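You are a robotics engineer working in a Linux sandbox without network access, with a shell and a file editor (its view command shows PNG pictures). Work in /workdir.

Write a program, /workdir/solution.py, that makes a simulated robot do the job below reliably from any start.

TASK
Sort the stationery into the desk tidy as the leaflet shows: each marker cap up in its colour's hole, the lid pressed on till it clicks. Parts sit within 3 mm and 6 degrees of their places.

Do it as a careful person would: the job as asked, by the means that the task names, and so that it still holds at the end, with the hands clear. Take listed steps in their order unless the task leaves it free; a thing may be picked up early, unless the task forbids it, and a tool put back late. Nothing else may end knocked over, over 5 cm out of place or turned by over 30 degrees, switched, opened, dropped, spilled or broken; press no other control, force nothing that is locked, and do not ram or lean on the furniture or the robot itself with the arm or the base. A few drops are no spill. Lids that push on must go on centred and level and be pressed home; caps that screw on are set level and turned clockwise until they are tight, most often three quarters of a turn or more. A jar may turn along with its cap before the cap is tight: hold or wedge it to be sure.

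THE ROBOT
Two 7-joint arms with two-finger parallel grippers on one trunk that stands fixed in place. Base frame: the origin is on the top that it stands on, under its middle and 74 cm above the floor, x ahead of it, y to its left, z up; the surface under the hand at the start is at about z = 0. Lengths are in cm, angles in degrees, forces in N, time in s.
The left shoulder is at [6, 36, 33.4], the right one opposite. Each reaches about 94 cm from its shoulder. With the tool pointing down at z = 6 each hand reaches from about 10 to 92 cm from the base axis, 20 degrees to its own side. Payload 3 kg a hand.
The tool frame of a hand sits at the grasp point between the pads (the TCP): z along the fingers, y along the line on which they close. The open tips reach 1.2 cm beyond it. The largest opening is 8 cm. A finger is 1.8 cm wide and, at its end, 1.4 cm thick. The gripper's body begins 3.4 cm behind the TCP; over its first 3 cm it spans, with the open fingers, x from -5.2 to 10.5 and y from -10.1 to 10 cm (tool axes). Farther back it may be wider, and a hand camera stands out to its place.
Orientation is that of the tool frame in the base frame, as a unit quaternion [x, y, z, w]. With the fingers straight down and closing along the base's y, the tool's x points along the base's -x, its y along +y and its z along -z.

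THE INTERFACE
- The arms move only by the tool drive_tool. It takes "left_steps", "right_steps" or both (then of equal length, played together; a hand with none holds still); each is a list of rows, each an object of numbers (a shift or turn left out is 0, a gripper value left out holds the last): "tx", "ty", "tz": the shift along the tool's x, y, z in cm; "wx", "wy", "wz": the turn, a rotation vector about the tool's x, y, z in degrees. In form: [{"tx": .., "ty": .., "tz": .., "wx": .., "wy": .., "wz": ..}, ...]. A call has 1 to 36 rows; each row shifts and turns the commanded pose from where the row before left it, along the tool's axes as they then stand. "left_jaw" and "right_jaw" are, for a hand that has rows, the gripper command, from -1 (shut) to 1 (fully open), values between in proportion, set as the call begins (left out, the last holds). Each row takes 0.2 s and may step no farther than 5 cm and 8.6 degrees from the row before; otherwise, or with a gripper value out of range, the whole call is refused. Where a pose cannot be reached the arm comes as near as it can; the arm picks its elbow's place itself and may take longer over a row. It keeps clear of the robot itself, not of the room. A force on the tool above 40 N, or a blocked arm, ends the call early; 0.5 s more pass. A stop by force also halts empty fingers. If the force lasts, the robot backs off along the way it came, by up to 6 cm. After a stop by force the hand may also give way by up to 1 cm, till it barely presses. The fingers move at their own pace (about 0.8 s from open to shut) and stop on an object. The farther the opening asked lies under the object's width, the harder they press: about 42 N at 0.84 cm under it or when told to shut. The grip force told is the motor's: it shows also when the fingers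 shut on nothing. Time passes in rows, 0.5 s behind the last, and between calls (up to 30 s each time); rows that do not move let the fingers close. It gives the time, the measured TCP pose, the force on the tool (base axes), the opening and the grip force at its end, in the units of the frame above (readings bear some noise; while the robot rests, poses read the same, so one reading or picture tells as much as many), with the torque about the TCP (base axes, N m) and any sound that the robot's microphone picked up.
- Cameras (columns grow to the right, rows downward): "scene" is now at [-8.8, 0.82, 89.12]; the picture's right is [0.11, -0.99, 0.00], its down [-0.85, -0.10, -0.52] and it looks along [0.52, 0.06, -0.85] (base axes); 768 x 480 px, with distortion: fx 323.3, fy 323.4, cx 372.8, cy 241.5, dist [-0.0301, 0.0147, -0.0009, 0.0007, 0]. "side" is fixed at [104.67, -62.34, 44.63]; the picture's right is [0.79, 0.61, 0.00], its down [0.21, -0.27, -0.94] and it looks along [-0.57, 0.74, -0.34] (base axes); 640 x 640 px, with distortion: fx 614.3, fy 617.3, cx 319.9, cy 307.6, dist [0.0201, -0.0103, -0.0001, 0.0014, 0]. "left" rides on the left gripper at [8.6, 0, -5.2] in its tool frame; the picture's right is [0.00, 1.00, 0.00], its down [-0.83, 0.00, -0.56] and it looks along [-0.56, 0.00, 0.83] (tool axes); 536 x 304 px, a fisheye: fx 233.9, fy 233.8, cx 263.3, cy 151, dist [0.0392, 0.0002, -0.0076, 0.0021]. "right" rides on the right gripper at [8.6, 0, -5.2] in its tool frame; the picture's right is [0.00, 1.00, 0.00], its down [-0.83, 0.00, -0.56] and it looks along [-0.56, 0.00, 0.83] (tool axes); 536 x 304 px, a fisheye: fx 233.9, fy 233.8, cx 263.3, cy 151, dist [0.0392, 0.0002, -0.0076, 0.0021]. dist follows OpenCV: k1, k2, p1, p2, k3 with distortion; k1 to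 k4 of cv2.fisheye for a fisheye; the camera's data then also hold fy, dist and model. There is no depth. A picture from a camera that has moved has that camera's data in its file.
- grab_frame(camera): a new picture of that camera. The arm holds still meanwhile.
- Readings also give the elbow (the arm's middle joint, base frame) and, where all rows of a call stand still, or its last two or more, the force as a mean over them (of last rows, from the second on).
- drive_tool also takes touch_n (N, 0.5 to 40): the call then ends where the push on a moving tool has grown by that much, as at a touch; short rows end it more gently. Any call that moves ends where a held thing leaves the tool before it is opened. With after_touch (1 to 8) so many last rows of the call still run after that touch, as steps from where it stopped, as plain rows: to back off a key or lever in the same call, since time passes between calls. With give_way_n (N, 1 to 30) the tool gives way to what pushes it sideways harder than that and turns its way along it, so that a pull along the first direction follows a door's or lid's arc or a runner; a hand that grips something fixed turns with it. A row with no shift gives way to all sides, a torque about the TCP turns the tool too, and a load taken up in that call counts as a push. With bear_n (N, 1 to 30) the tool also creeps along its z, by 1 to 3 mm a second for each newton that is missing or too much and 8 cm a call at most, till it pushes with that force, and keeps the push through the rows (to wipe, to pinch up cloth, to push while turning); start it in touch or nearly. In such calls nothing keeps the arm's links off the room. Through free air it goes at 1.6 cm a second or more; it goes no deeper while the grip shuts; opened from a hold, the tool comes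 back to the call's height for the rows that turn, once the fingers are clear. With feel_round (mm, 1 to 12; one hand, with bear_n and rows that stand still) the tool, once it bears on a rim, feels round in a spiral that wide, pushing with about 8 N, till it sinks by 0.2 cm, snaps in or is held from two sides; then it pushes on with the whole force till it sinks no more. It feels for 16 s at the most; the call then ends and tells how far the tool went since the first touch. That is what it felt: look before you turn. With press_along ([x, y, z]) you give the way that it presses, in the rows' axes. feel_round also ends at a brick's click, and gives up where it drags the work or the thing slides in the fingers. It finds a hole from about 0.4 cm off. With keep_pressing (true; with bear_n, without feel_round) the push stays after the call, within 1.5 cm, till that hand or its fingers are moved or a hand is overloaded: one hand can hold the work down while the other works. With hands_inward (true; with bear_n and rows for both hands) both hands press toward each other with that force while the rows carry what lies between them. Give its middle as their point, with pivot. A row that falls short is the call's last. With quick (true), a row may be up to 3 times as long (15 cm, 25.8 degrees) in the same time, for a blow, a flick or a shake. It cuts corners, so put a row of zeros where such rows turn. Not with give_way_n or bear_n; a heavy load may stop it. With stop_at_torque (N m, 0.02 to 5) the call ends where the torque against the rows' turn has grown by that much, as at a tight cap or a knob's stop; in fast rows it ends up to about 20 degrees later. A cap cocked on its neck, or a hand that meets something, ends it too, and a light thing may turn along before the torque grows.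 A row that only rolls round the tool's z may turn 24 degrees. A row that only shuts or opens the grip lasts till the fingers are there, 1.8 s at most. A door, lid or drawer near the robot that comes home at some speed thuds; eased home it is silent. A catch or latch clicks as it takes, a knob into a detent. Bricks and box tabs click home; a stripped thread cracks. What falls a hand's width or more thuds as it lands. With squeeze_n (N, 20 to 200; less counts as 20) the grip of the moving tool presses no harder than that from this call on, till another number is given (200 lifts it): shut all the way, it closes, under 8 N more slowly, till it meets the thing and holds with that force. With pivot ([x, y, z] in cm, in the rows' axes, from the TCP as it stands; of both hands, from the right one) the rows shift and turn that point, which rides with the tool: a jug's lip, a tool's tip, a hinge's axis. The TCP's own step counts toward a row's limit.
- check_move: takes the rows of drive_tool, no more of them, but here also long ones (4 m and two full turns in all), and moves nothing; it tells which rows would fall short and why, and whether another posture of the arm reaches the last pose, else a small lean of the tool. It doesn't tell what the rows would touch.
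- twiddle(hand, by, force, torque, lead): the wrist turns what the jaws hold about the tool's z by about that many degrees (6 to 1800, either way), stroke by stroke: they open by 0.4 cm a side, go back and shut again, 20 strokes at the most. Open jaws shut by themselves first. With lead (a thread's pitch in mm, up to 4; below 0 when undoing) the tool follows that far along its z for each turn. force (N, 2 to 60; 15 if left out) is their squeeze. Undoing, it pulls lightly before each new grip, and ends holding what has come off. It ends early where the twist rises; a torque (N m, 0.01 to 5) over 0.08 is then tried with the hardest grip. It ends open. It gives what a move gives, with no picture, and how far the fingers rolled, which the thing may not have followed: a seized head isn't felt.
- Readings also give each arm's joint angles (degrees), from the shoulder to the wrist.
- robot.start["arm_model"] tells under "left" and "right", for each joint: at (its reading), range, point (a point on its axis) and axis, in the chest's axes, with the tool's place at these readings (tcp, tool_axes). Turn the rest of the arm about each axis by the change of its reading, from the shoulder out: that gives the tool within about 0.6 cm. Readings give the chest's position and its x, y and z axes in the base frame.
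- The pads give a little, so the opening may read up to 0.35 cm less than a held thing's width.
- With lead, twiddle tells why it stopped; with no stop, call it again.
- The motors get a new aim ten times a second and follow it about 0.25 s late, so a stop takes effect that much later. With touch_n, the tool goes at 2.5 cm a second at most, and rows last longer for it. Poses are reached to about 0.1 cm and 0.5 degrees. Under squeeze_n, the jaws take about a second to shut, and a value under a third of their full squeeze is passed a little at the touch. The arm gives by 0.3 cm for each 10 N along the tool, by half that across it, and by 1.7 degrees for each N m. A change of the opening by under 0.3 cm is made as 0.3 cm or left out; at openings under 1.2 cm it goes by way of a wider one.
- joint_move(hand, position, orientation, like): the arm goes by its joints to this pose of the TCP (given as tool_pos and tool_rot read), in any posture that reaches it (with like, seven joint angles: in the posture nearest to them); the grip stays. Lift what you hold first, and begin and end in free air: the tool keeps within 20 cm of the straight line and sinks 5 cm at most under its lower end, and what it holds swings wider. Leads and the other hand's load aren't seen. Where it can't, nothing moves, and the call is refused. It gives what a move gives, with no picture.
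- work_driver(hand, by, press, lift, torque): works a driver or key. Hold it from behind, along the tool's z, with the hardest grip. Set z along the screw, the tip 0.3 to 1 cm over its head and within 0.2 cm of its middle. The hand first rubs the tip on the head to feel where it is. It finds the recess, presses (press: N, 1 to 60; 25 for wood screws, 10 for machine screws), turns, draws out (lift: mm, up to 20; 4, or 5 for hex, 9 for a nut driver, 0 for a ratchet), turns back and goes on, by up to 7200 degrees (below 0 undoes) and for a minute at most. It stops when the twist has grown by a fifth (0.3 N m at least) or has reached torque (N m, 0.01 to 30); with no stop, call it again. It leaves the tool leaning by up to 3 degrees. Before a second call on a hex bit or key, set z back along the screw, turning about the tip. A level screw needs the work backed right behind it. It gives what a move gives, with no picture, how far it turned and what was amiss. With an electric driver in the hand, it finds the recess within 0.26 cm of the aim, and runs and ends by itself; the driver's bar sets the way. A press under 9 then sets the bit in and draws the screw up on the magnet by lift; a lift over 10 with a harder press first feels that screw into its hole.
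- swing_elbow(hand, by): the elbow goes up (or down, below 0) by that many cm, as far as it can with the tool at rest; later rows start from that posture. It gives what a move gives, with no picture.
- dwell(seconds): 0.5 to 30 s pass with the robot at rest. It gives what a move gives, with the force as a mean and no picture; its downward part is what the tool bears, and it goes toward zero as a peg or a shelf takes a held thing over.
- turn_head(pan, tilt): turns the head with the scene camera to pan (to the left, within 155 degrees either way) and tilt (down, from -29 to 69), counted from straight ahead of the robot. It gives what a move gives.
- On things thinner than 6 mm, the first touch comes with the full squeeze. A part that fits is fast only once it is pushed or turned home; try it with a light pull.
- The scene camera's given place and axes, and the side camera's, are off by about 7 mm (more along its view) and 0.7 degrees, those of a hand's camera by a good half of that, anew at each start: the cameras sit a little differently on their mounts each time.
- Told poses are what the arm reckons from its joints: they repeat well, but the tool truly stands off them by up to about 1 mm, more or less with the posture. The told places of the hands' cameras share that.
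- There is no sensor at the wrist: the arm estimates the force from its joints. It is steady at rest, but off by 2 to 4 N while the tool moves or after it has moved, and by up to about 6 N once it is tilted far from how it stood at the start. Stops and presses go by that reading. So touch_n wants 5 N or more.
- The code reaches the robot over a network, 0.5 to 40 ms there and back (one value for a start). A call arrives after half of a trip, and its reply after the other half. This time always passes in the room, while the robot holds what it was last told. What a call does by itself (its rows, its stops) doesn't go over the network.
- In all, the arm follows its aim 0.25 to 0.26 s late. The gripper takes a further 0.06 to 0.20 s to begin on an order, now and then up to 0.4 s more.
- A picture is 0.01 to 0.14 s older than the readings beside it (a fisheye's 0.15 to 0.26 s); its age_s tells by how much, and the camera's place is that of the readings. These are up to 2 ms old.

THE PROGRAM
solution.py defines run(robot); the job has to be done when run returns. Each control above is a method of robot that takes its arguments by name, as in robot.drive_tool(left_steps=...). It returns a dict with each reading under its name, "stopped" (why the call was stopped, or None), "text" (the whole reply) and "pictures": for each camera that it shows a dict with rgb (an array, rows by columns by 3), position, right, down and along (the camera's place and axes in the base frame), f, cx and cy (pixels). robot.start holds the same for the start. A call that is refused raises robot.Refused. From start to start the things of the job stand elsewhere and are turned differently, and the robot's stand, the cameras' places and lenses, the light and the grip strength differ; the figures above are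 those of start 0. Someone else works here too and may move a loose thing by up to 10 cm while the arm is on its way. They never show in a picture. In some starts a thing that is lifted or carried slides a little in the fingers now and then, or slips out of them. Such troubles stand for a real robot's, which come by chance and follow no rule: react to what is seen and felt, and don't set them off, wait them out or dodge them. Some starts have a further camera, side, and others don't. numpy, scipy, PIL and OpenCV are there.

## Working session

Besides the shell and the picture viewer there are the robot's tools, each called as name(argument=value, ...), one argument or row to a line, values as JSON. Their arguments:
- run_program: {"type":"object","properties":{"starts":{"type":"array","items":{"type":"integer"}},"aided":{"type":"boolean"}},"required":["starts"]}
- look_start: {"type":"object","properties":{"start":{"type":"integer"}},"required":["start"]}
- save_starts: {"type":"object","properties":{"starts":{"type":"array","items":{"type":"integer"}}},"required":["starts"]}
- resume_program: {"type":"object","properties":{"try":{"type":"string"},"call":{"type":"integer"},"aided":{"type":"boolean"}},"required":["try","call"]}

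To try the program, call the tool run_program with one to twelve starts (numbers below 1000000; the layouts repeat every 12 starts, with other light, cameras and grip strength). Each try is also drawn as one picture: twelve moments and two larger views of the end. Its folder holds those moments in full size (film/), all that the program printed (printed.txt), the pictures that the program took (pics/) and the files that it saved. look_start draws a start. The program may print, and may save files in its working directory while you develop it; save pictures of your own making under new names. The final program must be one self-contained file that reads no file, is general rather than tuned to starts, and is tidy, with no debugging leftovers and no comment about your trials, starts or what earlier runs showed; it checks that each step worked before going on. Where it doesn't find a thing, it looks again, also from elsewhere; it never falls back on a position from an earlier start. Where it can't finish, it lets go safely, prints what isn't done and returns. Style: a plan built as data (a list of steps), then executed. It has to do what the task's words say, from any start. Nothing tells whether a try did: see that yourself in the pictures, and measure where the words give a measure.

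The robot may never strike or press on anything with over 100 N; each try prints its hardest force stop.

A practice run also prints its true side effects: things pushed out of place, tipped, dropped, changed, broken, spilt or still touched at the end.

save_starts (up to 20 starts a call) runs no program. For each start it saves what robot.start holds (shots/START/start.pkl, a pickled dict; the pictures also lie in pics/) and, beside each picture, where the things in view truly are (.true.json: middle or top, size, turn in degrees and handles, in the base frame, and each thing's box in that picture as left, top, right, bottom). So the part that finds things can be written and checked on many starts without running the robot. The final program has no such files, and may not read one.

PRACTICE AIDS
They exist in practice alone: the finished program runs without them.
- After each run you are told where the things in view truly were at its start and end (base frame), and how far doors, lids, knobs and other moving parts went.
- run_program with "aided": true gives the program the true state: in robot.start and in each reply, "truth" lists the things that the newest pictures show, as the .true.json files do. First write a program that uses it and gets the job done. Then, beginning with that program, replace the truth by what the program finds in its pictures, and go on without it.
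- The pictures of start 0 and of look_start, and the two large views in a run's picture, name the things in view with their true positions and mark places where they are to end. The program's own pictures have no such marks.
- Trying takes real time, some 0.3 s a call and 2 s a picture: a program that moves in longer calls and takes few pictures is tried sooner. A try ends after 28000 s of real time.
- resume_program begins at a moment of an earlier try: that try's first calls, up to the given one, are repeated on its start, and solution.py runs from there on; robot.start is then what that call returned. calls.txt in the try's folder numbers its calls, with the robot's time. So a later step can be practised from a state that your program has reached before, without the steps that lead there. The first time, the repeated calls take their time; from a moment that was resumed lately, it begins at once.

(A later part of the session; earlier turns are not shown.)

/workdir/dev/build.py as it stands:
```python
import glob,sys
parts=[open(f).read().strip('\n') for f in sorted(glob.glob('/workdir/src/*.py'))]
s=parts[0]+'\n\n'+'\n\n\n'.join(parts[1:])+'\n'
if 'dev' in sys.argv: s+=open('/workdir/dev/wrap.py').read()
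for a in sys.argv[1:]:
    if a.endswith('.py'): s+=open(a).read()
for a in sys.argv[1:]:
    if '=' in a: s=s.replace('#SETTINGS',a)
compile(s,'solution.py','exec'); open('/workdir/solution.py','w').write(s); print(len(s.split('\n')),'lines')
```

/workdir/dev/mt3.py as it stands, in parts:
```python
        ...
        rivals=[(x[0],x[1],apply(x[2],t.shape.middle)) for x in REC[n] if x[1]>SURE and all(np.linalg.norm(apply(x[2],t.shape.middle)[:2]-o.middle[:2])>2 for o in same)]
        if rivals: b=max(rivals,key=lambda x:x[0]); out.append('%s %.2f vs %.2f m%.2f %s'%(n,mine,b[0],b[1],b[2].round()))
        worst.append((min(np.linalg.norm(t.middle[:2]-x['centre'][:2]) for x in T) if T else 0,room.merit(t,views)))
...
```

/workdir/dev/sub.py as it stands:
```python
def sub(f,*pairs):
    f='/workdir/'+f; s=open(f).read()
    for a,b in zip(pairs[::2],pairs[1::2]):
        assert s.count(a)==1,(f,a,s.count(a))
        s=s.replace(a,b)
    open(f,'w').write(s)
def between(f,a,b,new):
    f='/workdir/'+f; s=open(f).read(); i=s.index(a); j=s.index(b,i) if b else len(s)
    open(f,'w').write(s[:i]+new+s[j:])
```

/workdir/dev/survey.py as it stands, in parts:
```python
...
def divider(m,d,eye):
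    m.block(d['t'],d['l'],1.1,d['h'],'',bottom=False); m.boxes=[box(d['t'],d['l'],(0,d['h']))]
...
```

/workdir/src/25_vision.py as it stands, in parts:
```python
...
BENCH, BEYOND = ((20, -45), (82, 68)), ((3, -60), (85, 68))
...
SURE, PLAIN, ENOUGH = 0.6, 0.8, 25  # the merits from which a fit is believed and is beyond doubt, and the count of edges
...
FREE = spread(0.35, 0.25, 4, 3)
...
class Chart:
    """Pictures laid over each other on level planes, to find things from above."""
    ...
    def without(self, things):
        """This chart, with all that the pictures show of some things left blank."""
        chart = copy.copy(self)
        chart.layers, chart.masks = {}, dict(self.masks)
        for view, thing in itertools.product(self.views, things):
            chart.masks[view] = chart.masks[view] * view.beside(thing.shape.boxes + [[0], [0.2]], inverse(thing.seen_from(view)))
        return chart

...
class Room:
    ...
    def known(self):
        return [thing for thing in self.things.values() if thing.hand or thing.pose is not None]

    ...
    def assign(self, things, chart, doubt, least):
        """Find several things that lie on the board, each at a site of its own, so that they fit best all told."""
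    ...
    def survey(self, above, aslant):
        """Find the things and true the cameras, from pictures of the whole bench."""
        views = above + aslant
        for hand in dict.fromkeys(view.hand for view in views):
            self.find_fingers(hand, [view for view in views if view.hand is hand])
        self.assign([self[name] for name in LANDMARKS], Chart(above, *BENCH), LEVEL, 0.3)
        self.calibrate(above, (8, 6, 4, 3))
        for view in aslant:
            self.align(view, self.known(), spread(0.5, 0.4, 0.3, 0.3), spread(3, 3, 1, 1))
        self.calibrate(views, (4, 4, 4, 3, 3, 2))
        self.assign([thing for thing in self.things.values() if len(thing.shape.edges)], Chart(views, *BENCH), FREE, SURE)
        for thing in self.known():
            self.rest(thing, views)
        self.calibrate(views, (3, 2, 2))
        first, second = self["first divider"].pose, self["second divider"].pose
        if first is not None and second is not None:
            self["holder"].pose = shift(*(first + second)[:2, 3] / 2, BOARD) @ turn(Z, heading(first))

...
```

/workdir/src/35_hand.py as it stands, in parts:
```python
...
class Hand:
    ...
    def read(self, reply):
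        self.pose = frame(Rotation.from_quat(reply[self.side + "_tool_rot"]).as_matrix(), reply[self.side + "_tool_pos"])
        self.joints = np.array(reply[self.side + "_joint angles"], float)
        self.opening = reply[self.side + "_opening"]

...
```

```bash
cd /workdir && cat > /tmp/e.py <<'EOF'
exec(open('dev/sub.py').read())
sub('src/25_vision.py',
"""        self.assign([thing for thing in self.things.values() if len(thing.shape.edges)], Chart(views, *BENCH), FREE, SURE)
        for thing in self.known():
""",
"""        chart, dividers = Chart(views, *BENCH), [self["first divider"], self["second divider"]]
        others = [thing for thing in self.things.values() if len(thing.shape.edges) and thing not in dividers]
        self.assign(others, chart, FREE, SURE)
        self.assign(dividers, chart.without([thing for thing in others if thing.pose is not None]), FREE, SURE)
        for thing in self.known():
""",
"""        first, second = self["first divider"].pose, self["second divider"].pose
""",
"""        first, second = (divider.pose for divider in dividers)
""")
sub('dev/mt3.py',"        if rivals: b=","        if 'divider' in n: out.append('%.2f'%mine)\n        if rivals and 'divider' in n: b=")
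EOF
python3 /tmp/e.py; (OMP_NUM_THREADS=1 timeout 570 python3 dev/mt3.py 032_start22[3-8] 032_start231 > /tmp/a1.txt 2>&1 &  OMP_NUM_THREADS=1 timeout 570 python3 dev/mt3.py 033 026_start194 > /tmp/a2.txt 2>&1; wait); cat /tmp/a1.txt /tmp/a2.txt
```

```text
223 6 err 0.18 merit 0.87 77s 1.55 | first divider 1.55 vs 1.15 m0.62 [ 50. -22.   3.] | 1.46 | second divider 1.46 vs 1.15 m0.62 [ 50. -22.   3.]
224 6 err 0.21 merit 0.77 73s 1.50 | 1.42
225 6 err 0.22 merit 0.79 67s 1.47 | 1.53
226 6 err 0.23 merit 0.81 64s 1.54 | 1.45
227 6 err 0.18 merit 0.82 72s 1.50 | 1.47
228 6 err 0.15 merit 0.79 70s 1.44 | 1.50
231 6 err 0.16 merit 0.82 60s 1.54 | 1.49
232 6 err 0.25 merit 0.80 80s 1.54 | 1.53
233 6 err 0.30 merit 0.77 65s 1.58 | first divider 1.58 vs 1.23 m0.70 [ 50. -27.   4.] | 1.45 | second divider 1.45 vs 1.23 m0.70 [ 50. -27.   4.]
235 6 err 0.20 merit 0.82 65s 1.41 | first divider 1.41 vs 1.23 m0.77 [75. 57.  4.] | 1.47 | second divider 1.47 vs 1.23 m0.77 [75. 57.  4.]
239 6 err 0.14 merit 0.78 65s 1.49 | 1.40
240 6 err 0.16 merit 0.82 72s 1.46 | 1.53
242 6 err 0.19 merit 0.81 67s 1.41 | 1.52
194 6 err 0.14 merit 0.82 57s 1.51 | 1.41
```

```bash
cd /workdir && python3 dev/build.py dev
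```

```text
1961 lines
```

run_program(
  starts=[235,243,244,245,246,248,249,250,251,252,253,254],
  aided=true,
)

```text
start 235: the program ran to its end; ended at 1744 s after 984 calls; force stops 0; side effects: none; picture: runs/034_start235/film.png
truly, at the start (base frame, cm): bamboo base middle [45.0, 15.3, 1.8], turned -103.0 degrees; mesh pot middle [42.5, -8.2, 5.4], turned 98.0 degrees; marker grid middle [54.5, -8.7, 3.1], turned 170.0 degrees; red flipchart marker middle [62.8, -1.9, 1.7], turned 96.0 degrees; black flipchart marker middle [62.7, 4.3, 1.7], turned -94.0 degrees; green flipchart marker middle [62.6, 10.1, 1.7], turned 83.0 degrees; blue flipchart marker middle [62.6, 15.8, 1.7], turned 94.0 degrees; frosted case middle [46.0, 41.8, 3.2], turned -178.0 degrees; divider middle [48.0, -21.7, 3.4], turned 90.0 degrees; memo block middle [67.7, 23.6, 1.8], turned -3.0 degrees; divider middle [48.0, -17.7, 3.4], turned 90.0 degrees; memo block middle [69.2, 34.1, 1.8], turned -172.0 degrees; big pink clip middle [65.0, -11.2, 1.4], turned 160.0 degrees; big green clip middle [64.5, 44.8, 1.4], turned 25.0 degrees; frosted lid middle [46.0, 55.0, 2.3], turned 180.0 degrees; slotted block middle [48.0, -19.7, 1.7], turned 90.0 degrees
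truly, at the end (base frame, cm): bamboo base middle [45.4, 15.2, 1.8], turned -102.0 degrees; mesh pot middle [47.9, 26.7, 6.4], turned 78.0 degrees; marker grid middle [47.8, 26.7, 10.9], turned -102.0 degrees; red flipchart marker middle [46.5, 28.8, 9.1], turned 167.0 degrees; black flipchart marker middle [49.9, 28.0, 9.1], turned 78.0 degrees; green flipchart marker middle [45.6, 25.4, 9.1], turned -11.0 degrees; blue flipchart marker middle [49.3, 24.5, 9.1], turned 33.0 degrees; frosted case middle [44.3, 10.2, 4.2], turned 78.0 degrees; divider middle [45.1, 13.8, 4.3], turned -102.0 degrees; memo block middle [44.3, 10.0, 4.9], turned 78.0 degrees; divider middle [43.5, 6.5, 4.3], turned -102.0 degrees; memo block middle [44.4, 10.1, 3.2], turned -102.0 degrees; big pink clip middle [54.9, 7.6, 1.4], turned -131.0 degrees; big green clip middle [42.8, 3.4, 2.8], turned -102.0 degrees; frosted lid middle [46.0, 55.0, 2.3], turned -180.0 degrees; slotted block middle [48.0, -19.7, 1.7], turned 90.0 degrees
green marker: the green marker doesn't sit in the hand as it should
green marker: the green marker doesn't sit in the hand as it should
pink clip: stopped in row 13 (right hand): the held thing left the tool; the commanded pose is now the measured one
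pink clip: there is no way to take the pink clip to its place
pink clip: there is no way to take the pink clip to its place
pink clip: there is no way to take the pink clip to its place
pink clip: there is no way to take the pink clip to its place
pink clip: there is no way to take the pink clip to its place
Not done: pink clip, lid
                                        ~~~~~~~~~~~~~^^
  File "solution.py", line 1865, in run
    if not self.complete(stage) or earlier and not self.recheck(earlier):
           ~~~~~~~~~~~~~^^^^^^^
  File "solution.py", line 1834, in complete
    if step not in self.done and self.do(step):
                                 ~~~~~~~^^^^^^
  File "solution.py", line 1908, in g
    r = f(s, *a, **k)
  File "solution.py", line 1825, in do
    print(f"{step.thing}: {trouble}")
    ~~~~~^^^^^^^^^^^^^^^^^^^^^^^^^^^^
  File "solution.py", line 1954, in print
    if _S['prints'] == _LIMIT: raise RuntimeError('enough')
                               ^^^^^^^^^^^^^^^^^^^^^^^^^^^^
RuntimeError: enough

start 243: the program ran to its end; ended at 1342 s after 767 calls; force stops 0; side effects: none; picture: runs/034_start243/film.png
truly, at the start (base frame, cm): bamboo base middle [46.5, 11.8, 1.8], turned 90.0 degrees; mesh pot middle [34.9, -19.2, 5.4], turned 107.0 degrees; marker grid middle [54.5, -13.7, 3.1], turned 170.0 degrees; red flipchart marker middle [62.8, -6.9, 1.7], turned 96.0 degrees; black flipchart marker middle [62.7, -0.7, 1.7], turned -94.0 degrees; green flipchart marker middle [62.6, 5.1, 1.7], turned 83.0 degrees; blue flipchart marker middle [62.6, 10.8, 1.7], turned 94.0 degrees; frosted case middle [46.0, 36.8, 3.2], turned -178.0 degrees; divider middle [48.0, -26.7, 3.4], turned 90.0 degrees; memo block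 middle [63.5, 18.8, 1.8], turned 81.0 degrees; divider middle [48.0, -22.7, 3.4], turned 90.0 degrees; memo block middle [64.5, 28.3, 1.8], turned 104.0 degrees; big pink clip middle [65.0, -16.2, 1.4], turned 160.0 degrees; big green clip middle [64.5, 39.8, 1.4], turned 25.0 degrees; frosted lid middle [46.0, 50.0, 2.3], turned 180.0 degrees; slotted block middle [48.0, -24.7, 1.7], turned 90.0 degrees
truly, at the end (base frame, cm): bamboo base middle [46.6, 11.8, 1.8], turned 90.0 degrees; mesh pot middle [46.6, 0.1, 6.4], turned 90.0 degrees; marker grid middle [46.6, 0.1, 10.9], turned 90.0 degrees; red flipchart marker middle [48.5, -1.6, 9.1], turned 44.0 degrees; black flipchart marker middle [44.9, -1.6, 9.1], turned 0.0 degrees; green flipchart marker middle [48.4, 1.9, 9.1], turned 112.0 degrees; blue flipchart marker middle [44.9, 1.8, 9.1], turned -180.0 degrees; frosted case middle [46.5, 17.0, 4.2], turned 90.0 degrees; divider middle [46.5, 20.7, 4.3], turned -90.0 degrees; memo block middle [46.6, 17.0, 3.2], turned 90.0 degrees; divider middle [46.5, 13.2, 4.3], turned -90.0 degrees; memo block middle [46.6, 16.9, 4.9], turned 90.0 degrees; big pink clip middle [46.6, 10.1, 2.8], turned 91.0 degrees; big green clip middle [46.5, 23.8, 2.8], turned 91.0 degrees; frosted lid middle [46.5, 17.0, 7.1], turned 90.0 degrees; slotted block middle [48.0, -24.6, 1.7], turned 90.0 degrees
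Everything is in its place.

start 244: the program ran to its end; ended at 1732 s after 963 calls; force stops 0; side effects: none; picture: runs/034_start244/film.png
truly, at the start (base frame, cm): bamboo base middle [46.5, 11.8, 1.8], turned 90.0 degrees; mesh pot middle [40.3, -14.1, 5.4], turned -163.0 degrees; marker grid middle [54.5, -13.7, 3.1], turned 170.0 degrees; red flipchart marker middle [62.8, -6.9, 1.7], turned 96.0 degrees; black flipchart marker middle [62.7, -0.7, 1.7], turned -94.0 degrees; green flipchart marker middle [62.6, 5.1, 1.7], turned 83.0 degrees; blue flipchart marker middle [62.6, 10.8, 1.7], turned 94.0 degrees; frosted case middle [46.0, 36.8, 3.2], turned -178.0 degrees; divider middle [48.0, -26.7, 3.4], turned 90.0 degrees; memo block middle [67.2, 19.2, 1.8], turned -91.0 degrees; divider middle [48.0, -22.7, 3.4], turned 90.0 degrees; memo block middle [64.5, 28.3, 1.8], turned 104.0 degrees; big pink clip middle [65.0, -16.2, 1.4], turned 160.0 degrees; big green clip middle [64.5, 39.8, 1.4], turned 25.0 degrees; frosted lid middle [46.0, 50.0, 2.3], turned 180.0 degrees; slotted block middle [48.0, -24.7, 1.7], turned 90.0 degrees
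truly, at the end (base frame, cm): bamboo base middle [46.6, 11.9, 1.8], turned 90.0 degrees; mesh pot middle [46.6, 0.1, 6.4], turned -180.0 degrees; marker grid middle [46.6, 0.2, 10.9], turned 90.0 degrees; red flipchart marker middle [48.3, -1.7, 9.1], turned 44.0 degrees; black flipchart marker middle [44.7, -1.6, 9.1], turned -1.0 degrees; green flipchart marker middle [48.3, 1.9, 9.1], turned 112.0 degrees; blue flipchart marker middle [44.8, 1.9, 9.1], turned 179.0 degrees; frosted case middle [46.6, 17.0, 4.2], turned 90.0 degrees; divider middle [46.7, 13.3, 4.3], turned -90.0 degrees; memo block middle [46.6, 17.0, 4.9], turned -90.0 degrees; divider middle [46.7, 20.7, 4.3], turned 90.0 degrees; memo block middle [46.6, 17.1, 3.2], turned 90.0 degrees; big pink clip middle [46.6, 10.0, 2.8], turned 91.0 degrees; big green clip middle [46.6, 23.8, 2.8], turned 91.0 degrees; frosted lid middle [46.6, 17.0, 7.1], turned 90.0 degrees; slotted block middle [48.0, -24.7, 1.7], turned 90.0 degrees
first divider: stopped in row 16 (right hand): the held thing left the tool; the commanded pose is now the measured one
pink clip: not in its place
green clip: not in its place
Everything is in its place.

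start 245: the program ran to its end; ended at 1788 s after 990 calls; force stops 0; side effects: none; picture: runs/034_start245/film.png
truly, at the start (base frame, cm): bamboo base middle [46.5, 11.8, 1.8], turned 90.0 degrees; mesh pot middle [42.5, -13.2, 5.4], turned 98.0 degrees; marker grid middle [54.5, -13.7, 3.1], turned 170.0 degrees; red flipchart marker middle [62.8, -6.9, 1.7], turned 96.0 degrees; black flipchart marker middle [62.7, -0.7, 1.7], turned -94.0 degrees; green flipchart marker middle [62.6, 5.1, 1.7], turned 83.0 degrees; blue flipchart marker middle [62.6, 10.8, 1.7], turned 94.0 degrees; frosted case middle [46.0, 36.8, 3.2], turned -178.0 degrees; divider middle [48.0, -26.7, 3.4], turned 90.0 degrees; memo block middle [64.5, 24.1, 1.8], turned -74.0 degrees; divider middle [48.0, -22.7, 3.4], turned 90.0 degrees; memo block middle [65.2, 32.1, 1.8], turned 101.0 degrees; big pink clip middle [65.0, -16.2, 1.4], turned 160.0 degrees; big green clip middle [68.7, 42.3, 1.2], turned 75.0 degrees; frosted lid middle [46.0, 50.0, 2.3], turned -180.0 degrees; slotted block middle [48.0, -24.7, 1.7], turned 90.0 degrees
truly, at the end (base frame, cm): bamboo base middle [46.7, 11.8, 1.8], turned 90.0 degrees; mesh pot middle [46.7, 0.0, 6.4], turned 90.0 degrees; marker grid middle [46.7, 0.0, 10.9], turned 89.0 degrees; red flipchart marker middle [48.4, -1.8, 9.1], turned 44.0 degrees; black flipchart marker middle [45.0, -1.6, 9.1], turned 0.0 degrees; green flipchart marker middle [48.4, 1.7, 9.1], turned 112.0 degrees; blue flipchart marker middle [45.0, 1.7, 9.1], turned -179.0 degrees; frosted case middle [46.7, 16.9, 4.2], turned 90.0 degrees; divider middle [46.7, 13.1, 4.3], turned -90.0 degrees; memo block middle [46.7,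 16.8, 3.2], turned -90.0 degrees; divider middle [46.7, 20.7, 4.3], turned -90.0 degrees; memo block middle [46.7, 16.8, 4.9], turned -90.0 degrees; big pink clip middle [46.8, 9.9, 2.8], turned 90.0 degrees; big green clip middle [46.7, 23.7, 2.8], turned 90.0 degrees; frosted lid middle [46.7, 16.9, 7.1], turned 90.0 degrees; slotted block middle [48.0, -24.7, 1.7], turned 90.0 degrees
pot: the fingers didn't get hold of the pot
first memo block: not in its place
second memo block: stopped in row 4 (left hand): the held thing left the tool; the commanded pose is now the measured one
green clip: not in its place
Everything is in its place.

start 246: the program ran to its end; ended at 1416 s after 821 calls; force stops 0; side effects: none; picture: runs/034_start246/film.png
truly, at the start (base frame, cm): bamboo base middle [46.5, 11.8, 1.8], turned 90.0 degrees; mesh pot middle [42.5, -13.2, 5.4], turned 98.0 degrees; marker grid middle [54.5, -13.7, 3.1], turned 170.0 degrees; red flipchart marker middle [62.8, -6.9, 1.7], turned 96.0 degrees; black flipchart marker middle [62.7, -0.7, 1.7], turned -94.0 degrees; green flipchart marker middle [62.6, 5.1, 1.7], turned 83.0 degrees; blue flipchart marker middle [62.6, 10.8, 1.7], turned 94.0 degrees; frosted case middle [46.0, 36.8, 3.2], turned -178.0 degrees; divider middle [48.0, -26.7, 3.4], turned 90.0 degrees; memo block middle [65.7, 20.4, 1.8], turned 87.0 degrees; divider middle [48.0, -22.7, 3.4], turned 90.0 degrees; memo block middle [64.5, 28.3, 1.8], turned 104.0 degrees; big pink clip middle [65.0, -16.2, 1.4], turned 160.0 degrees; big green clip middle [64.5, 39.8, 1.4], turned 25.0 degrees; frosted lid middle [46.0, 50.0, 2.3], turned 180.0 degrees; slotted block middle [48.0, -24.7, 1.7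], turned 90.0 degrees
truly, at the end (base frame, cm): bamboo base middle [46.6, 11.8, 1.8], turned 90.0 degrees; mesh pot middle [46.7, 0.0, 6.4], turned 90.0 degrees; marker grid middle [46.8, 0.0, 10.9], turned 90.0 degrees; red flipchart marker middle [48.6, -1.7, 9.1], turned 45.0 degrees; black flipchart marker middle [44.9, -1.6, 9.1], turned -1.0 degrees; green flipchart marker middle [48.5, 1.8, 9.1], turned 113.0 degrees; blue flipchart marker middle [45.0, 1.7, 9.1], turned 180.0 degrees; frosted case middle [46.7, 17.1, 4.2], turned 90.0 degrees; divider middle [46.7, 13.3, 4.3], turned -90.0 degrees; memo block middle [46.6, 17.1, 3.2], turned 91.0 degrees; divider middle [46.7, 20.9, 4.3], turned -90.0 degrees; memo block middle [46.8, 17.0, 4.9], turned 91.0 degrees; big pink clip middle [46.7, 10.3, 2.8], turned 91.0 degrees; big green clip middle [46.7, 24.0, 2.8], turned 90.0 degrees; frosted lid middle [46.7, 17.1, 7.1], turned 90.0 degrees; slotted block middle [48.0, -24.7, 1.7], turned 90.0 degrees
second memo block: not in its place
Everything is in its place.

start 248: the program ran to its end; ended at 1341 s after 795 calls; force stops 0; side effects: none; picture: runs/034_start248/film.png
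truly, at the start (base frame, cm): bamboo base middle [46.5, 11.8, 1.8], turned 90.0 degrees; mesh pot middle [42.5, -13.2, 5.4], turned 98.0 degrees; marker grid middle [54.5, -13.7, 3.1], turned 170.0 degrees; red flipchart marker middle [62.8, -6.9, 1.7], turned 96.0 degrees; black flipchart marker middle [62.7, -0.7, 1.7], turned -94.0 degrees; green flipchart marker middle [62.6, 5.1, 1.7], turned 83.0 degrees; blue flipchart marker middle [62.6, 10.8, 1.7], turned 94.0 degrees; frosted case middle [46.0, 36.8, 3.2], turned -178.0 degrees; divider middle [48.0, -26.7, 3.4], turned 90.0 degrees; memo block middle [68.1, 19.0, 1.8], turned -7.0 degrees; divider middle [48.0, -22.7, 3.4], turned 90.0 degrees; memo block middle [59.8, 24.0, 1.8], turned -163.0 degrees; big pink clip middle [65.0, -16.2, 1.4], turned 160.0 degrees; big green clip middle [64.5, 39.8, 1.4], turned 25.0 degrees; frosted lid middle [36.0, 50.5, 2.3], turned 179.0 degrees; slotted block middle [48.0, -24.7, 1.7], turned 90.0 degrees
truly, at the end (base frame, cm): bamboo base middle [46.6, 11.9, 1.8], turned 90.0 degrees; mesh pot middle [46.7, 0.2, 6.4], turned 90.0 degrees; marker grid middle [46.6, 0.2, 10.9], turned 90.0 degrees; red flipchart marker middle [48.4, -1.5, 9.1], turned 45.0 degrees; black flipchart marker middle [44.7, -1.5, 9.1], turned -1.0 degrees; green flipchart marker middle [48.5, 2.0, 9.1], turned 111.0 degrees; blue flipchart marker middle [45.0, 1.9, 9.1], turned 180.0 degrees; frosted case middle [46.7, 17.1, 4.2], turned 90.0 degrees; divider middle [46.7, 13.4, 4.3], turned -90.0 degrees; memo block middle [46.6, 17.1, 3.2], turned 90.0 degrees; divider middle [46.6, 20.8, 4.3], turned -90.0 degrees; memo block middle [46.8, 17.0, 4.9], turned -90.0 degrees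; big pink clip middle [46.8, 10.2, 2.8], turned 90.0 degrees; big green clip middle [46.7, 24.0, 2.8], turned 91.0 degrees; frosted lid middle [46.7, 17.1, 7.1], turned 90.0 degrees; slotted block middle [48.0, -24.7, 1.7], turned 90.0 degrees
Everything is in its place.

start 249: the program ran to its end; ended at 1744 s after 975 calls; force stops 0; side effects: none; picture: runs/034_start249/film.png
truly, at the start (base frame, cm): bamboo base middle [46.5, 11.8, 1.8], turned 90.0 degrees; mesh pot middle [37.1, -14.5, 5.4], turned 21.0 degrees; marker grid middle [54.5, -13.7, 3.1], turned 170.0 degrees; red flipchart marker middle [62.8, -6.9, 1.7], turned 96.0 degrees; black flipchart marker middle [62.7, -0.7, 1.7], turned -94.0 degrees; green flipchart marker middle [62.6, 5.1, 1.7], turned 83.0 degrees; blue flipchart marker middle [62.6, 10.8, 1.7], turned 94.0 degrees; frosted case middle [46.0, 36.8, 3.2], turned -178.0 degrees; divider middle [48.0, -26.7, 3.4], turned 90.0 degrees; memo block middle [56.8, 26.4, 1.8], turned -177.0 degrees; divider middle [48.0, -22.7, 3.4], turned 90.0 degrees; memo block middle [69.5, 27.6, 1.8], turned 166.0 degrees; big pink clip middle [65.0, -16.2, 1.4], turned 160.0 degrees; big green clip middle [64.5, 39.8, 1.4], turned 25.0 degrees; frosted lid middle [46.0, 50.0, 2.3], turned 180.0 degrees; slotted block middle [48.0, -24.7, 1.7], turned 90.0 degrees
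truly, at the end (base frame, cm): bamboo base middle [46.7, 11.6, 1.8], turned 90.0 degrees; mesh pot middle [46.8, -0.2, 6.4], turned 0.0 degrees; marker grid middle [46.8, -0.2, 10.9], turned 90.0 degrees; red flipchart marker middle [48.6, -1.9, 9.1], turned 46.0 degrees; black flipchart marker middle [44.9, -1.8, 9.1], turned 0.0 degrees; green flipchart marker middle [48.5, 1.5, 9.1], turned 114.0 degrees; blue flipchart marker middle [44.9, 1.5, 9.1], turned -180.0 degrees; frosted case middle [46.7, 16.8, 4.2], turned 90.0 degrees; divider middle [46.7, 13.0, 4.3], turned -90.0 degrees; memo block middle [46.7, 16.6, 4.9], turned -90.0 degrees; divider middle [46.7, 20.5, 4.3], turned 90.0 degrees; memo block middle [46.7, 16.7, 3.2], turned 89.0 degrees; big pink clip middle [46.6, 9.8, 2.8], turned 90.0 degrees; big green clip middle [46.7, 23.6, 2.8], turned 90.0 degrees; frosted lid middle [46.7, 16.8, 7.1], turned -90.0 degrees; slotted block middle [48.0, -24.9, 1.7], turned 90.0 degrees
second divider: stopped in row 3 (right hand): the held thing left the tool; the commanded pose is now the measured one
first memo block: stopped in row 5 (left hand): the held thing left the tool; the commanded pose is now the measured one
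lid: the lid doesn't sit in the hand as it should
Everything is in its place.

start 250: the program ran to its end; ended at 1471 s after 832 calls; force stops 0; side effects: none; picture: runs/034_start250/film.png
truly, at the start (base frame, cm): bamboo base middle [46.5, 11.8, 1.8], turned 90.0 degrees; mesh pot middle [33.4, -16.0, 5.3], turned 157.0 degrees; marker grid middle [54.5, -13.7, 3.1], turned 170.0 degrees; red flipchart marker middle [62.8, -6.9, 1.7], turned 96.0 degrees; black flipchart marker middle [62.7, -0.7, 1.7], turned -94.0 degrees; green flipchart marker middle [62.6, 5.1, 1.7], turned 83.0 degrees; blue flipchart marker middle [62.6, 10.8, 1.7], turned 94.0 degrees; frosted case middle [46.0, 36.8, 3.2], turned -178.0 degrees; divider middle [48.0, -26.7, 3.4], turned 90.0 degrees; memo block middle [63.5, 18.8, 1.8], turned 81.0 degrees; divider middle [48.0, -22.7, 3.4], turned 90.0 degrees; memo block middle [66.5, 28.1, 1.8], turned 76.0 degrees; big pink clip middle [65.0, -16.2, 1.4], turned 160.0 degrees; big green clip middle [64.5, 39.8, 1.4], turned 25.0 degrees; frosted lid middle [46.0, 50.0, 2.3], turned -180.0 degrees; slotted block middle [48.0, -24.7, 1.7], turned 90.0 degrees
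truly, at the end (base frame, cm): bamboo base middle [46.8, 11.9, 1.8], turned 90.0 degrees; mesh pot middle [46.8, 0.2, 6.4], turned 90.0 degrees; marker grid middle [46.7, 0.2, 10.9], turned 90.0 degrees; red flipchart marker middle [48.5, -1.6, 9.1], turned 44.0 degrees; black flipchart marker middle [44.9, -1.5, 9.1], turned 0.0 degrees; green flipchart marker middle [48.5, 1.9, 9.1], turned 112.0 degrees; blue flipchart marker middle [45.1, 1.9, 9.1], turned -180.0 degrees; frosted case middle [46.9, 17.1, 4.2], turned 90.0 degrees; divider middle [46.8, 13.4, 4.3], turned -90.0 degrees; memo block middle [47.0, 17.2, 3.2], turned 90.0 degrees; divider middle [46.9, 20.9, 4.3], turned -90.0 degrees; memo block middle [46.9, 17.2, 4.9], turned 90.0 degrees; big pink clip middle [46.9, 10.4, 2.8], turned 90.0 degrees; big green clip middle [47.0, 24.0, 2.8], turned 91.0 degrees; frosted lid middle [46.9, 17.1, 7.1], turned 90.0 degrees; slotted block middle [48.0, -24.8, 1.7], turned 90.0 degrees
second memo block: stopped in row 4 (left hand): the held thing left the tool; the commanded pose is now the measured one
Everything is in its place.

start 251: the program ran to its end; ended at 1399 s after 803 calls; force stops 0; side effects: none; picture: runs/034_start251/film.png
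truly, at the start (base frame, cm): bamboo base middle [41.5, 11.8, 1.8], turned 90.0 degrees; mesh pot middle [35.1, -12.1, 5.4], turned -59.0 degrees; marker grid middle [49.5, -13.7, 3.1], turned 170.0 degrees; red flipchart marker middle [57.8, -6.9, 1.7], turned 96.0 degrees; black flipchart marker middle [57.7, -0.7, 1.7], turned -94.0 degrees; green flipchart marker middle [57.6, 5.1, 1.7], turned 83.0 degrees; blue flipchart marker middle [57.6, 10.8, 1.7], turned 94.0 degrees; frosted case middle [41.0, 36.8, 3.2], turned -178.0 degrees; divider middle [43.0, -26.7, 3.4], turned 90.0 degrees; memo block middle [58.5, 18.8, 1.8], turned 81.0 degrees; divider middle [43.0, -22.7, 3.4], turned 90.0 degrees; memo block middle [63.4, 29.2, 1.8], turned -107.0 degrees; big pink clip middle [60.0, -16.2, 1.4], turned 160.0 degrees; big green clip middle [59.5, 39.8, 1.4], turned 25.0 degrees; frosted lid middle [41.0, 50.0, 2.3], turned 180.0 degrees; stationery board middle [47.5, 12.8, 0.5], turned 90.0 degrees
truly, at the end (base frame, cm): bamboo base middle [41.7, 11.7, 1.8], turned 90.0 degrees; mesh pot middle [41.7, 0.0, 6.4], turned -90.0 degrees; marker grid middle [41.8, 0.0, 10.9], turned 90.0 degrees; red flipchart marker middle [43.5, -1.8, 9.1], turned 46.0 degrees; black flipchart marker middle [40.1, -1.7, 9.1], turned 0.0 degrees; green flipchart marker middle [43.5, 1.8, 9.1], turned 113.0 degrees; blue flipchart marker middle [39.9, 1.7, 9.1], turned -180.0 degrees; frosted case middle [41.6, 16.8, 4.2], turned 90.0 degrees; divider middle [41.6, 13.1, 4.3], turned -90.0 degrees; memo block middle [41.6, 16.7, 3.2], turned 91.0 degrees; divider middle [41.6, 20.6, 4.3], turned -90.0 degrees; memo block middle [41.7, 16.8, 4.9], turned -90.0 degrees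; big pink clip middle [41.6, 10.0, 2.8], turned 90.0 degrees; big green clip middle [41.5, 23.7, 2.8], turned 91.0 degrees; frosted lid middle [41.6, 16.8, 7.1], turned 90.0 degrees; slotted block middle [43.0, -24.6, 1.7], turned 90.0 degrees
Everything is in its place.

start 252: the program ran to its end; ended at 1387 s after 802 calls; force stops 0; side effects: none; picture: runs/034_start252/film.png
truly, at the start (base frame, cm): bamboo base middle [41.5, 11.8, 1.8], turned 90.0 degrees; mesh pot middle [32.1, -22.6, 5.4], turned 175.0 degrees; marker grid middle [49.5, -13.7, 3.1], turned 170.0 degrees; red flipchart marker middle [57.8, -6.9, 1.7], turned 96.0 degrees; black flipchart marker middle [57.7, -0.7, 1.7], turned -94.0 degrees; green flipchart marker middle [57.6, 5.1, 1.7], turned 83.0 degrees; blue flipchart marker middle [57.6, 10.8, 1.7], turned 94.0 degrees; frosted case middle [41.0, 36.8, 3.2], turned -178.0 degrees; divider middle [43.0, -26.7, 3.4], turned 90.0 degrees; memo block middle [58.5, 18.8, 1.8], turned 81.0 degrees; divider middle [43.0, -22.7, 3.4], turned 90.0 degrees; memo block middle [59.5, 28.3, 1.8], turned 104.0 degrees; big pink clip middle [60.0, -16.2, 1.4], turned 160.0 degrees; big green clip middle [59.5, 39.8, 1.4], turned 25.0 degrees; frosted lid middle [41.0, 50.0, 2.3], turned 180.0 degrees; slotted block middle [43.0, -24.7, 1.7], turned 90.0 degrees
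truly, at the end (base frame, cm): bamboo base middle [41.5, 11.7, 1.8], turned 89.0 degrees; mesh pot middle [41.4, 0.0, 6.4], turned -1.0 degrees; marker grid middle [41.4, 0.0, 10.9], turned 89.0 degrees; red flipchart marker middle [43.2, -1.8, 9.1], turned 44.0 degrees; black flipchart marker middle [39.7, -1.7, 9.1], turned -2.0 degrees; green flipchart marker middle [43.1, 1.7, 9.1], turned 112.0 degrees; blue flipchart marker middle [39.8, 1.7, 9.1], turned 180.0 degrees; frosted case middle [41.6, 16.9, 4.2], turned 90.0 degrees; divider middle [41.6, 20.7, 4.3], turned -90.0 degrees; memo block middle [41.6, 16.9, 4.9], turned 90.0 degrees; divider middle [41.6, 13.2, 4.3], turned -90.0 degrees; memo block middle [41.5, 16.9, 3.2], turned 89.0 degrees; big pink clip middle [41.4, 10.1, 2.8], turned 90.0 degrees; big green clip middle [41.6, 23.8, 2.8], turned 90.0 degrees; frosted lid middle [41.6, 16.9, 7.1], turned 90.0 degrees; slotted block middle [43.0, -24.6, 1.7], turned 91.0 degrees
Everything is in its place.

start 253: the program ran to its end; ended at 1425 s after 833 calls; force stops 0; side effects: none; picture: runs/034_start253/film.png
truly, at the start (base frame, cm): bamboo base middle [46.5, 11.8, 1.8], turned 90.0 degrees; mesh pot middle [41.5, -11.7, 5.4], turned 86.0 degrees; marker grid middle [54.5, -13.7, 3.1], turned 170.0 degrees; red flipchart marker middle [62.8, -6.9, 1.7], turned 96.0 degrees; black flipchart marker middle [62.7, -0.7, 1.7], turned -94.0 degrees; green flipchart marker middle [62.6, 5.1, 1.7], turned 83.0 degrees; blue flipchart marker middle [62.6, 10.8, 1.7], turned 94.0 degrees; frosted case middle [46.0, 36.8, 3.2], turned -178.0 degrees; divider middle [48.0, -26.7, 3.4], turned 90.0 degrees; memo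 block middle [63.5, 18.8, 1.8], turned 81.0 degrees; divider middle [48.0, -22.7, 3.4], turned 90.0 degrees; memo block middle [63.6, 29.3, 1.8], turned 145.0 degrees; big pink clip middle [65.0, -16.2, 1.4], turned 160.0 degrees; big green clip middle [64.5, 39.8, 1.4], turned 25.0 degrees; frosted lid middle [46.0, 50.0, 2.3], turned 180.0 degrees; slotted block middle [48.0, -24.7, 1.7], turned 90.0 degrees
truly, at the end (base frame, cm): bamboo base middle [46.7, 11.8, 1.8], turned 90.0 degrees; mesh pot middle [46.8, 0.0, 6.4], turned 90.0 degrees; marker grid middle [46.8, 0.1, 10.9], turned 90.0 degrees; red flipchart marker middle [48.5, -1.6, 9.1], turned 46.0 degrees; black flipchart marker middle [45.1, -1.6, 9.1], turned 0.0 degrees; green flipchart marker middle [48.5, 1.8, 9.1], turned 113.0 degrees; blue flipchart marker middle [45.0, 1.8, 9.1], turned 179.0 degrees; frosted case middle [46.6, 16.9, 4.2], turned 90.0 degrees; divider middle [46.6, 13.2, 4.3], turned -90.0 degrees; memo block middle [46.6, 17.0, 3.2], turned 90.0 degrees; divider middle [46.6, 20.7, 4.3], turned -90.0 degrees; memo block middle [46.5, 16.9, 4.9], turned -89.0 degrees; big pink clip middle [46.6, 10.0, 2.8], turned 91.0 degrees; big green clip middle [46.5, 23.8, 2.8], turned 91.0 degrees; frosted lid middle [46.6, 16.9, 7.1], turned 90.0 degrees; slotted block middle [48.0, -24.7, 1.7], turned 90.0 degrees
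pink clip: not in its place
Everything is in its place.

start 254: the program ran to its end; ended at 1515 s after 874 calls; force stops 0; side effects: none; picture: runs/034_start254/film.png
truly, at the start (base frame, cm): bamboo base middle [46.5, 16.8, 1.8], turned 90.0 degrees; mesh pot middle [42.5, -8.2, 5.4], turned 98.0 degrees; marker grid middle [54.5, -8.7, 3.1], turned 170.0 degrees; red flipchart marker middle [62.8, -1.9, 1.7], turned 96.0 degrees; black flipchart marker middle [62.7, 4.3, 1.7], turned -94.0 degrees; green flipchart marker middle [62.6, 10.1, 1.7], turned 83.0 degrees; blue flipchart marker middle [62.6, 15.8, 1.7], turned 94.0 degrees; frosted case middle [46.0, 41.8, 3.2], turned -178.0 degrees; divider middle [48.0, -21.7, 3.4], turned 90.0 degrees; memo block middle [60.8, 21.7, 1.8], turned 96.0 degrees; divider middle [48.0, -17.7, 3.4], turned 90.0 degrees; memo block middle [67.3, 34.1, 1.8], turned -134.0 degrees; big pink clip middle [65.0, -11.2, 1.4], turned 160.0 degrees; big green clip middle [64.5, 44.8, 1.4], turned 25.0 degrees; frosted lid middle [46.0, 55.0, 2.3], turned 180.0 degrees; stationery board middle [52.5, 17.8, 0.5], turned 90.0 degrees
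truly, at the end (base frame, cm): bamboo base middle [46.7, 16.8, 1.8], turned 90.0 degrees; mesh pot middle [46.6, 5.0, 6.4], turned 90.0 degrees; marker grid middle [46.6, 5.1, 10.9], turned 90.0 degrees; red flipchart marker middle [48.5, 3.3, 9.1], turned 45.0 degrees; black flipchart marker middle [44.9, 3.3, 9.1], turned -1.0 degrees; green flipchart marker middle [48.4, 6.8, 9.1], turned 112.0 degrees; blue flipchart marker middle [44.9, 6.7, 9.1], turned -180.0 degrees; frosted case middle [46.7, 21.9, 4.2], turned 90.0 degrees; divider middle [46.8, 18.1, 4.3], turned -90.0 degrees; memo block middle [46.8, 21.8, 3.2], turned -90.0 degrees; divider middle [46.8, 25.6, 4.3], turned -90.0 degrees; memo block middle [46.8, 21.9, 4.9], turned -90.0 degrees; big pink clip middle [46.8, 15.0, 2.8], turned 90.0 degrees; big green clip middle [46.7, 28.7, 2.8], turned 90.0 degrees; frosted lid middle [46.7, 21.9, 7.1], turned 90.0 degrees; slotted block middle [48.0, -19.6, 1.7], turned 90.0 degrees
Everything is in its place.
```

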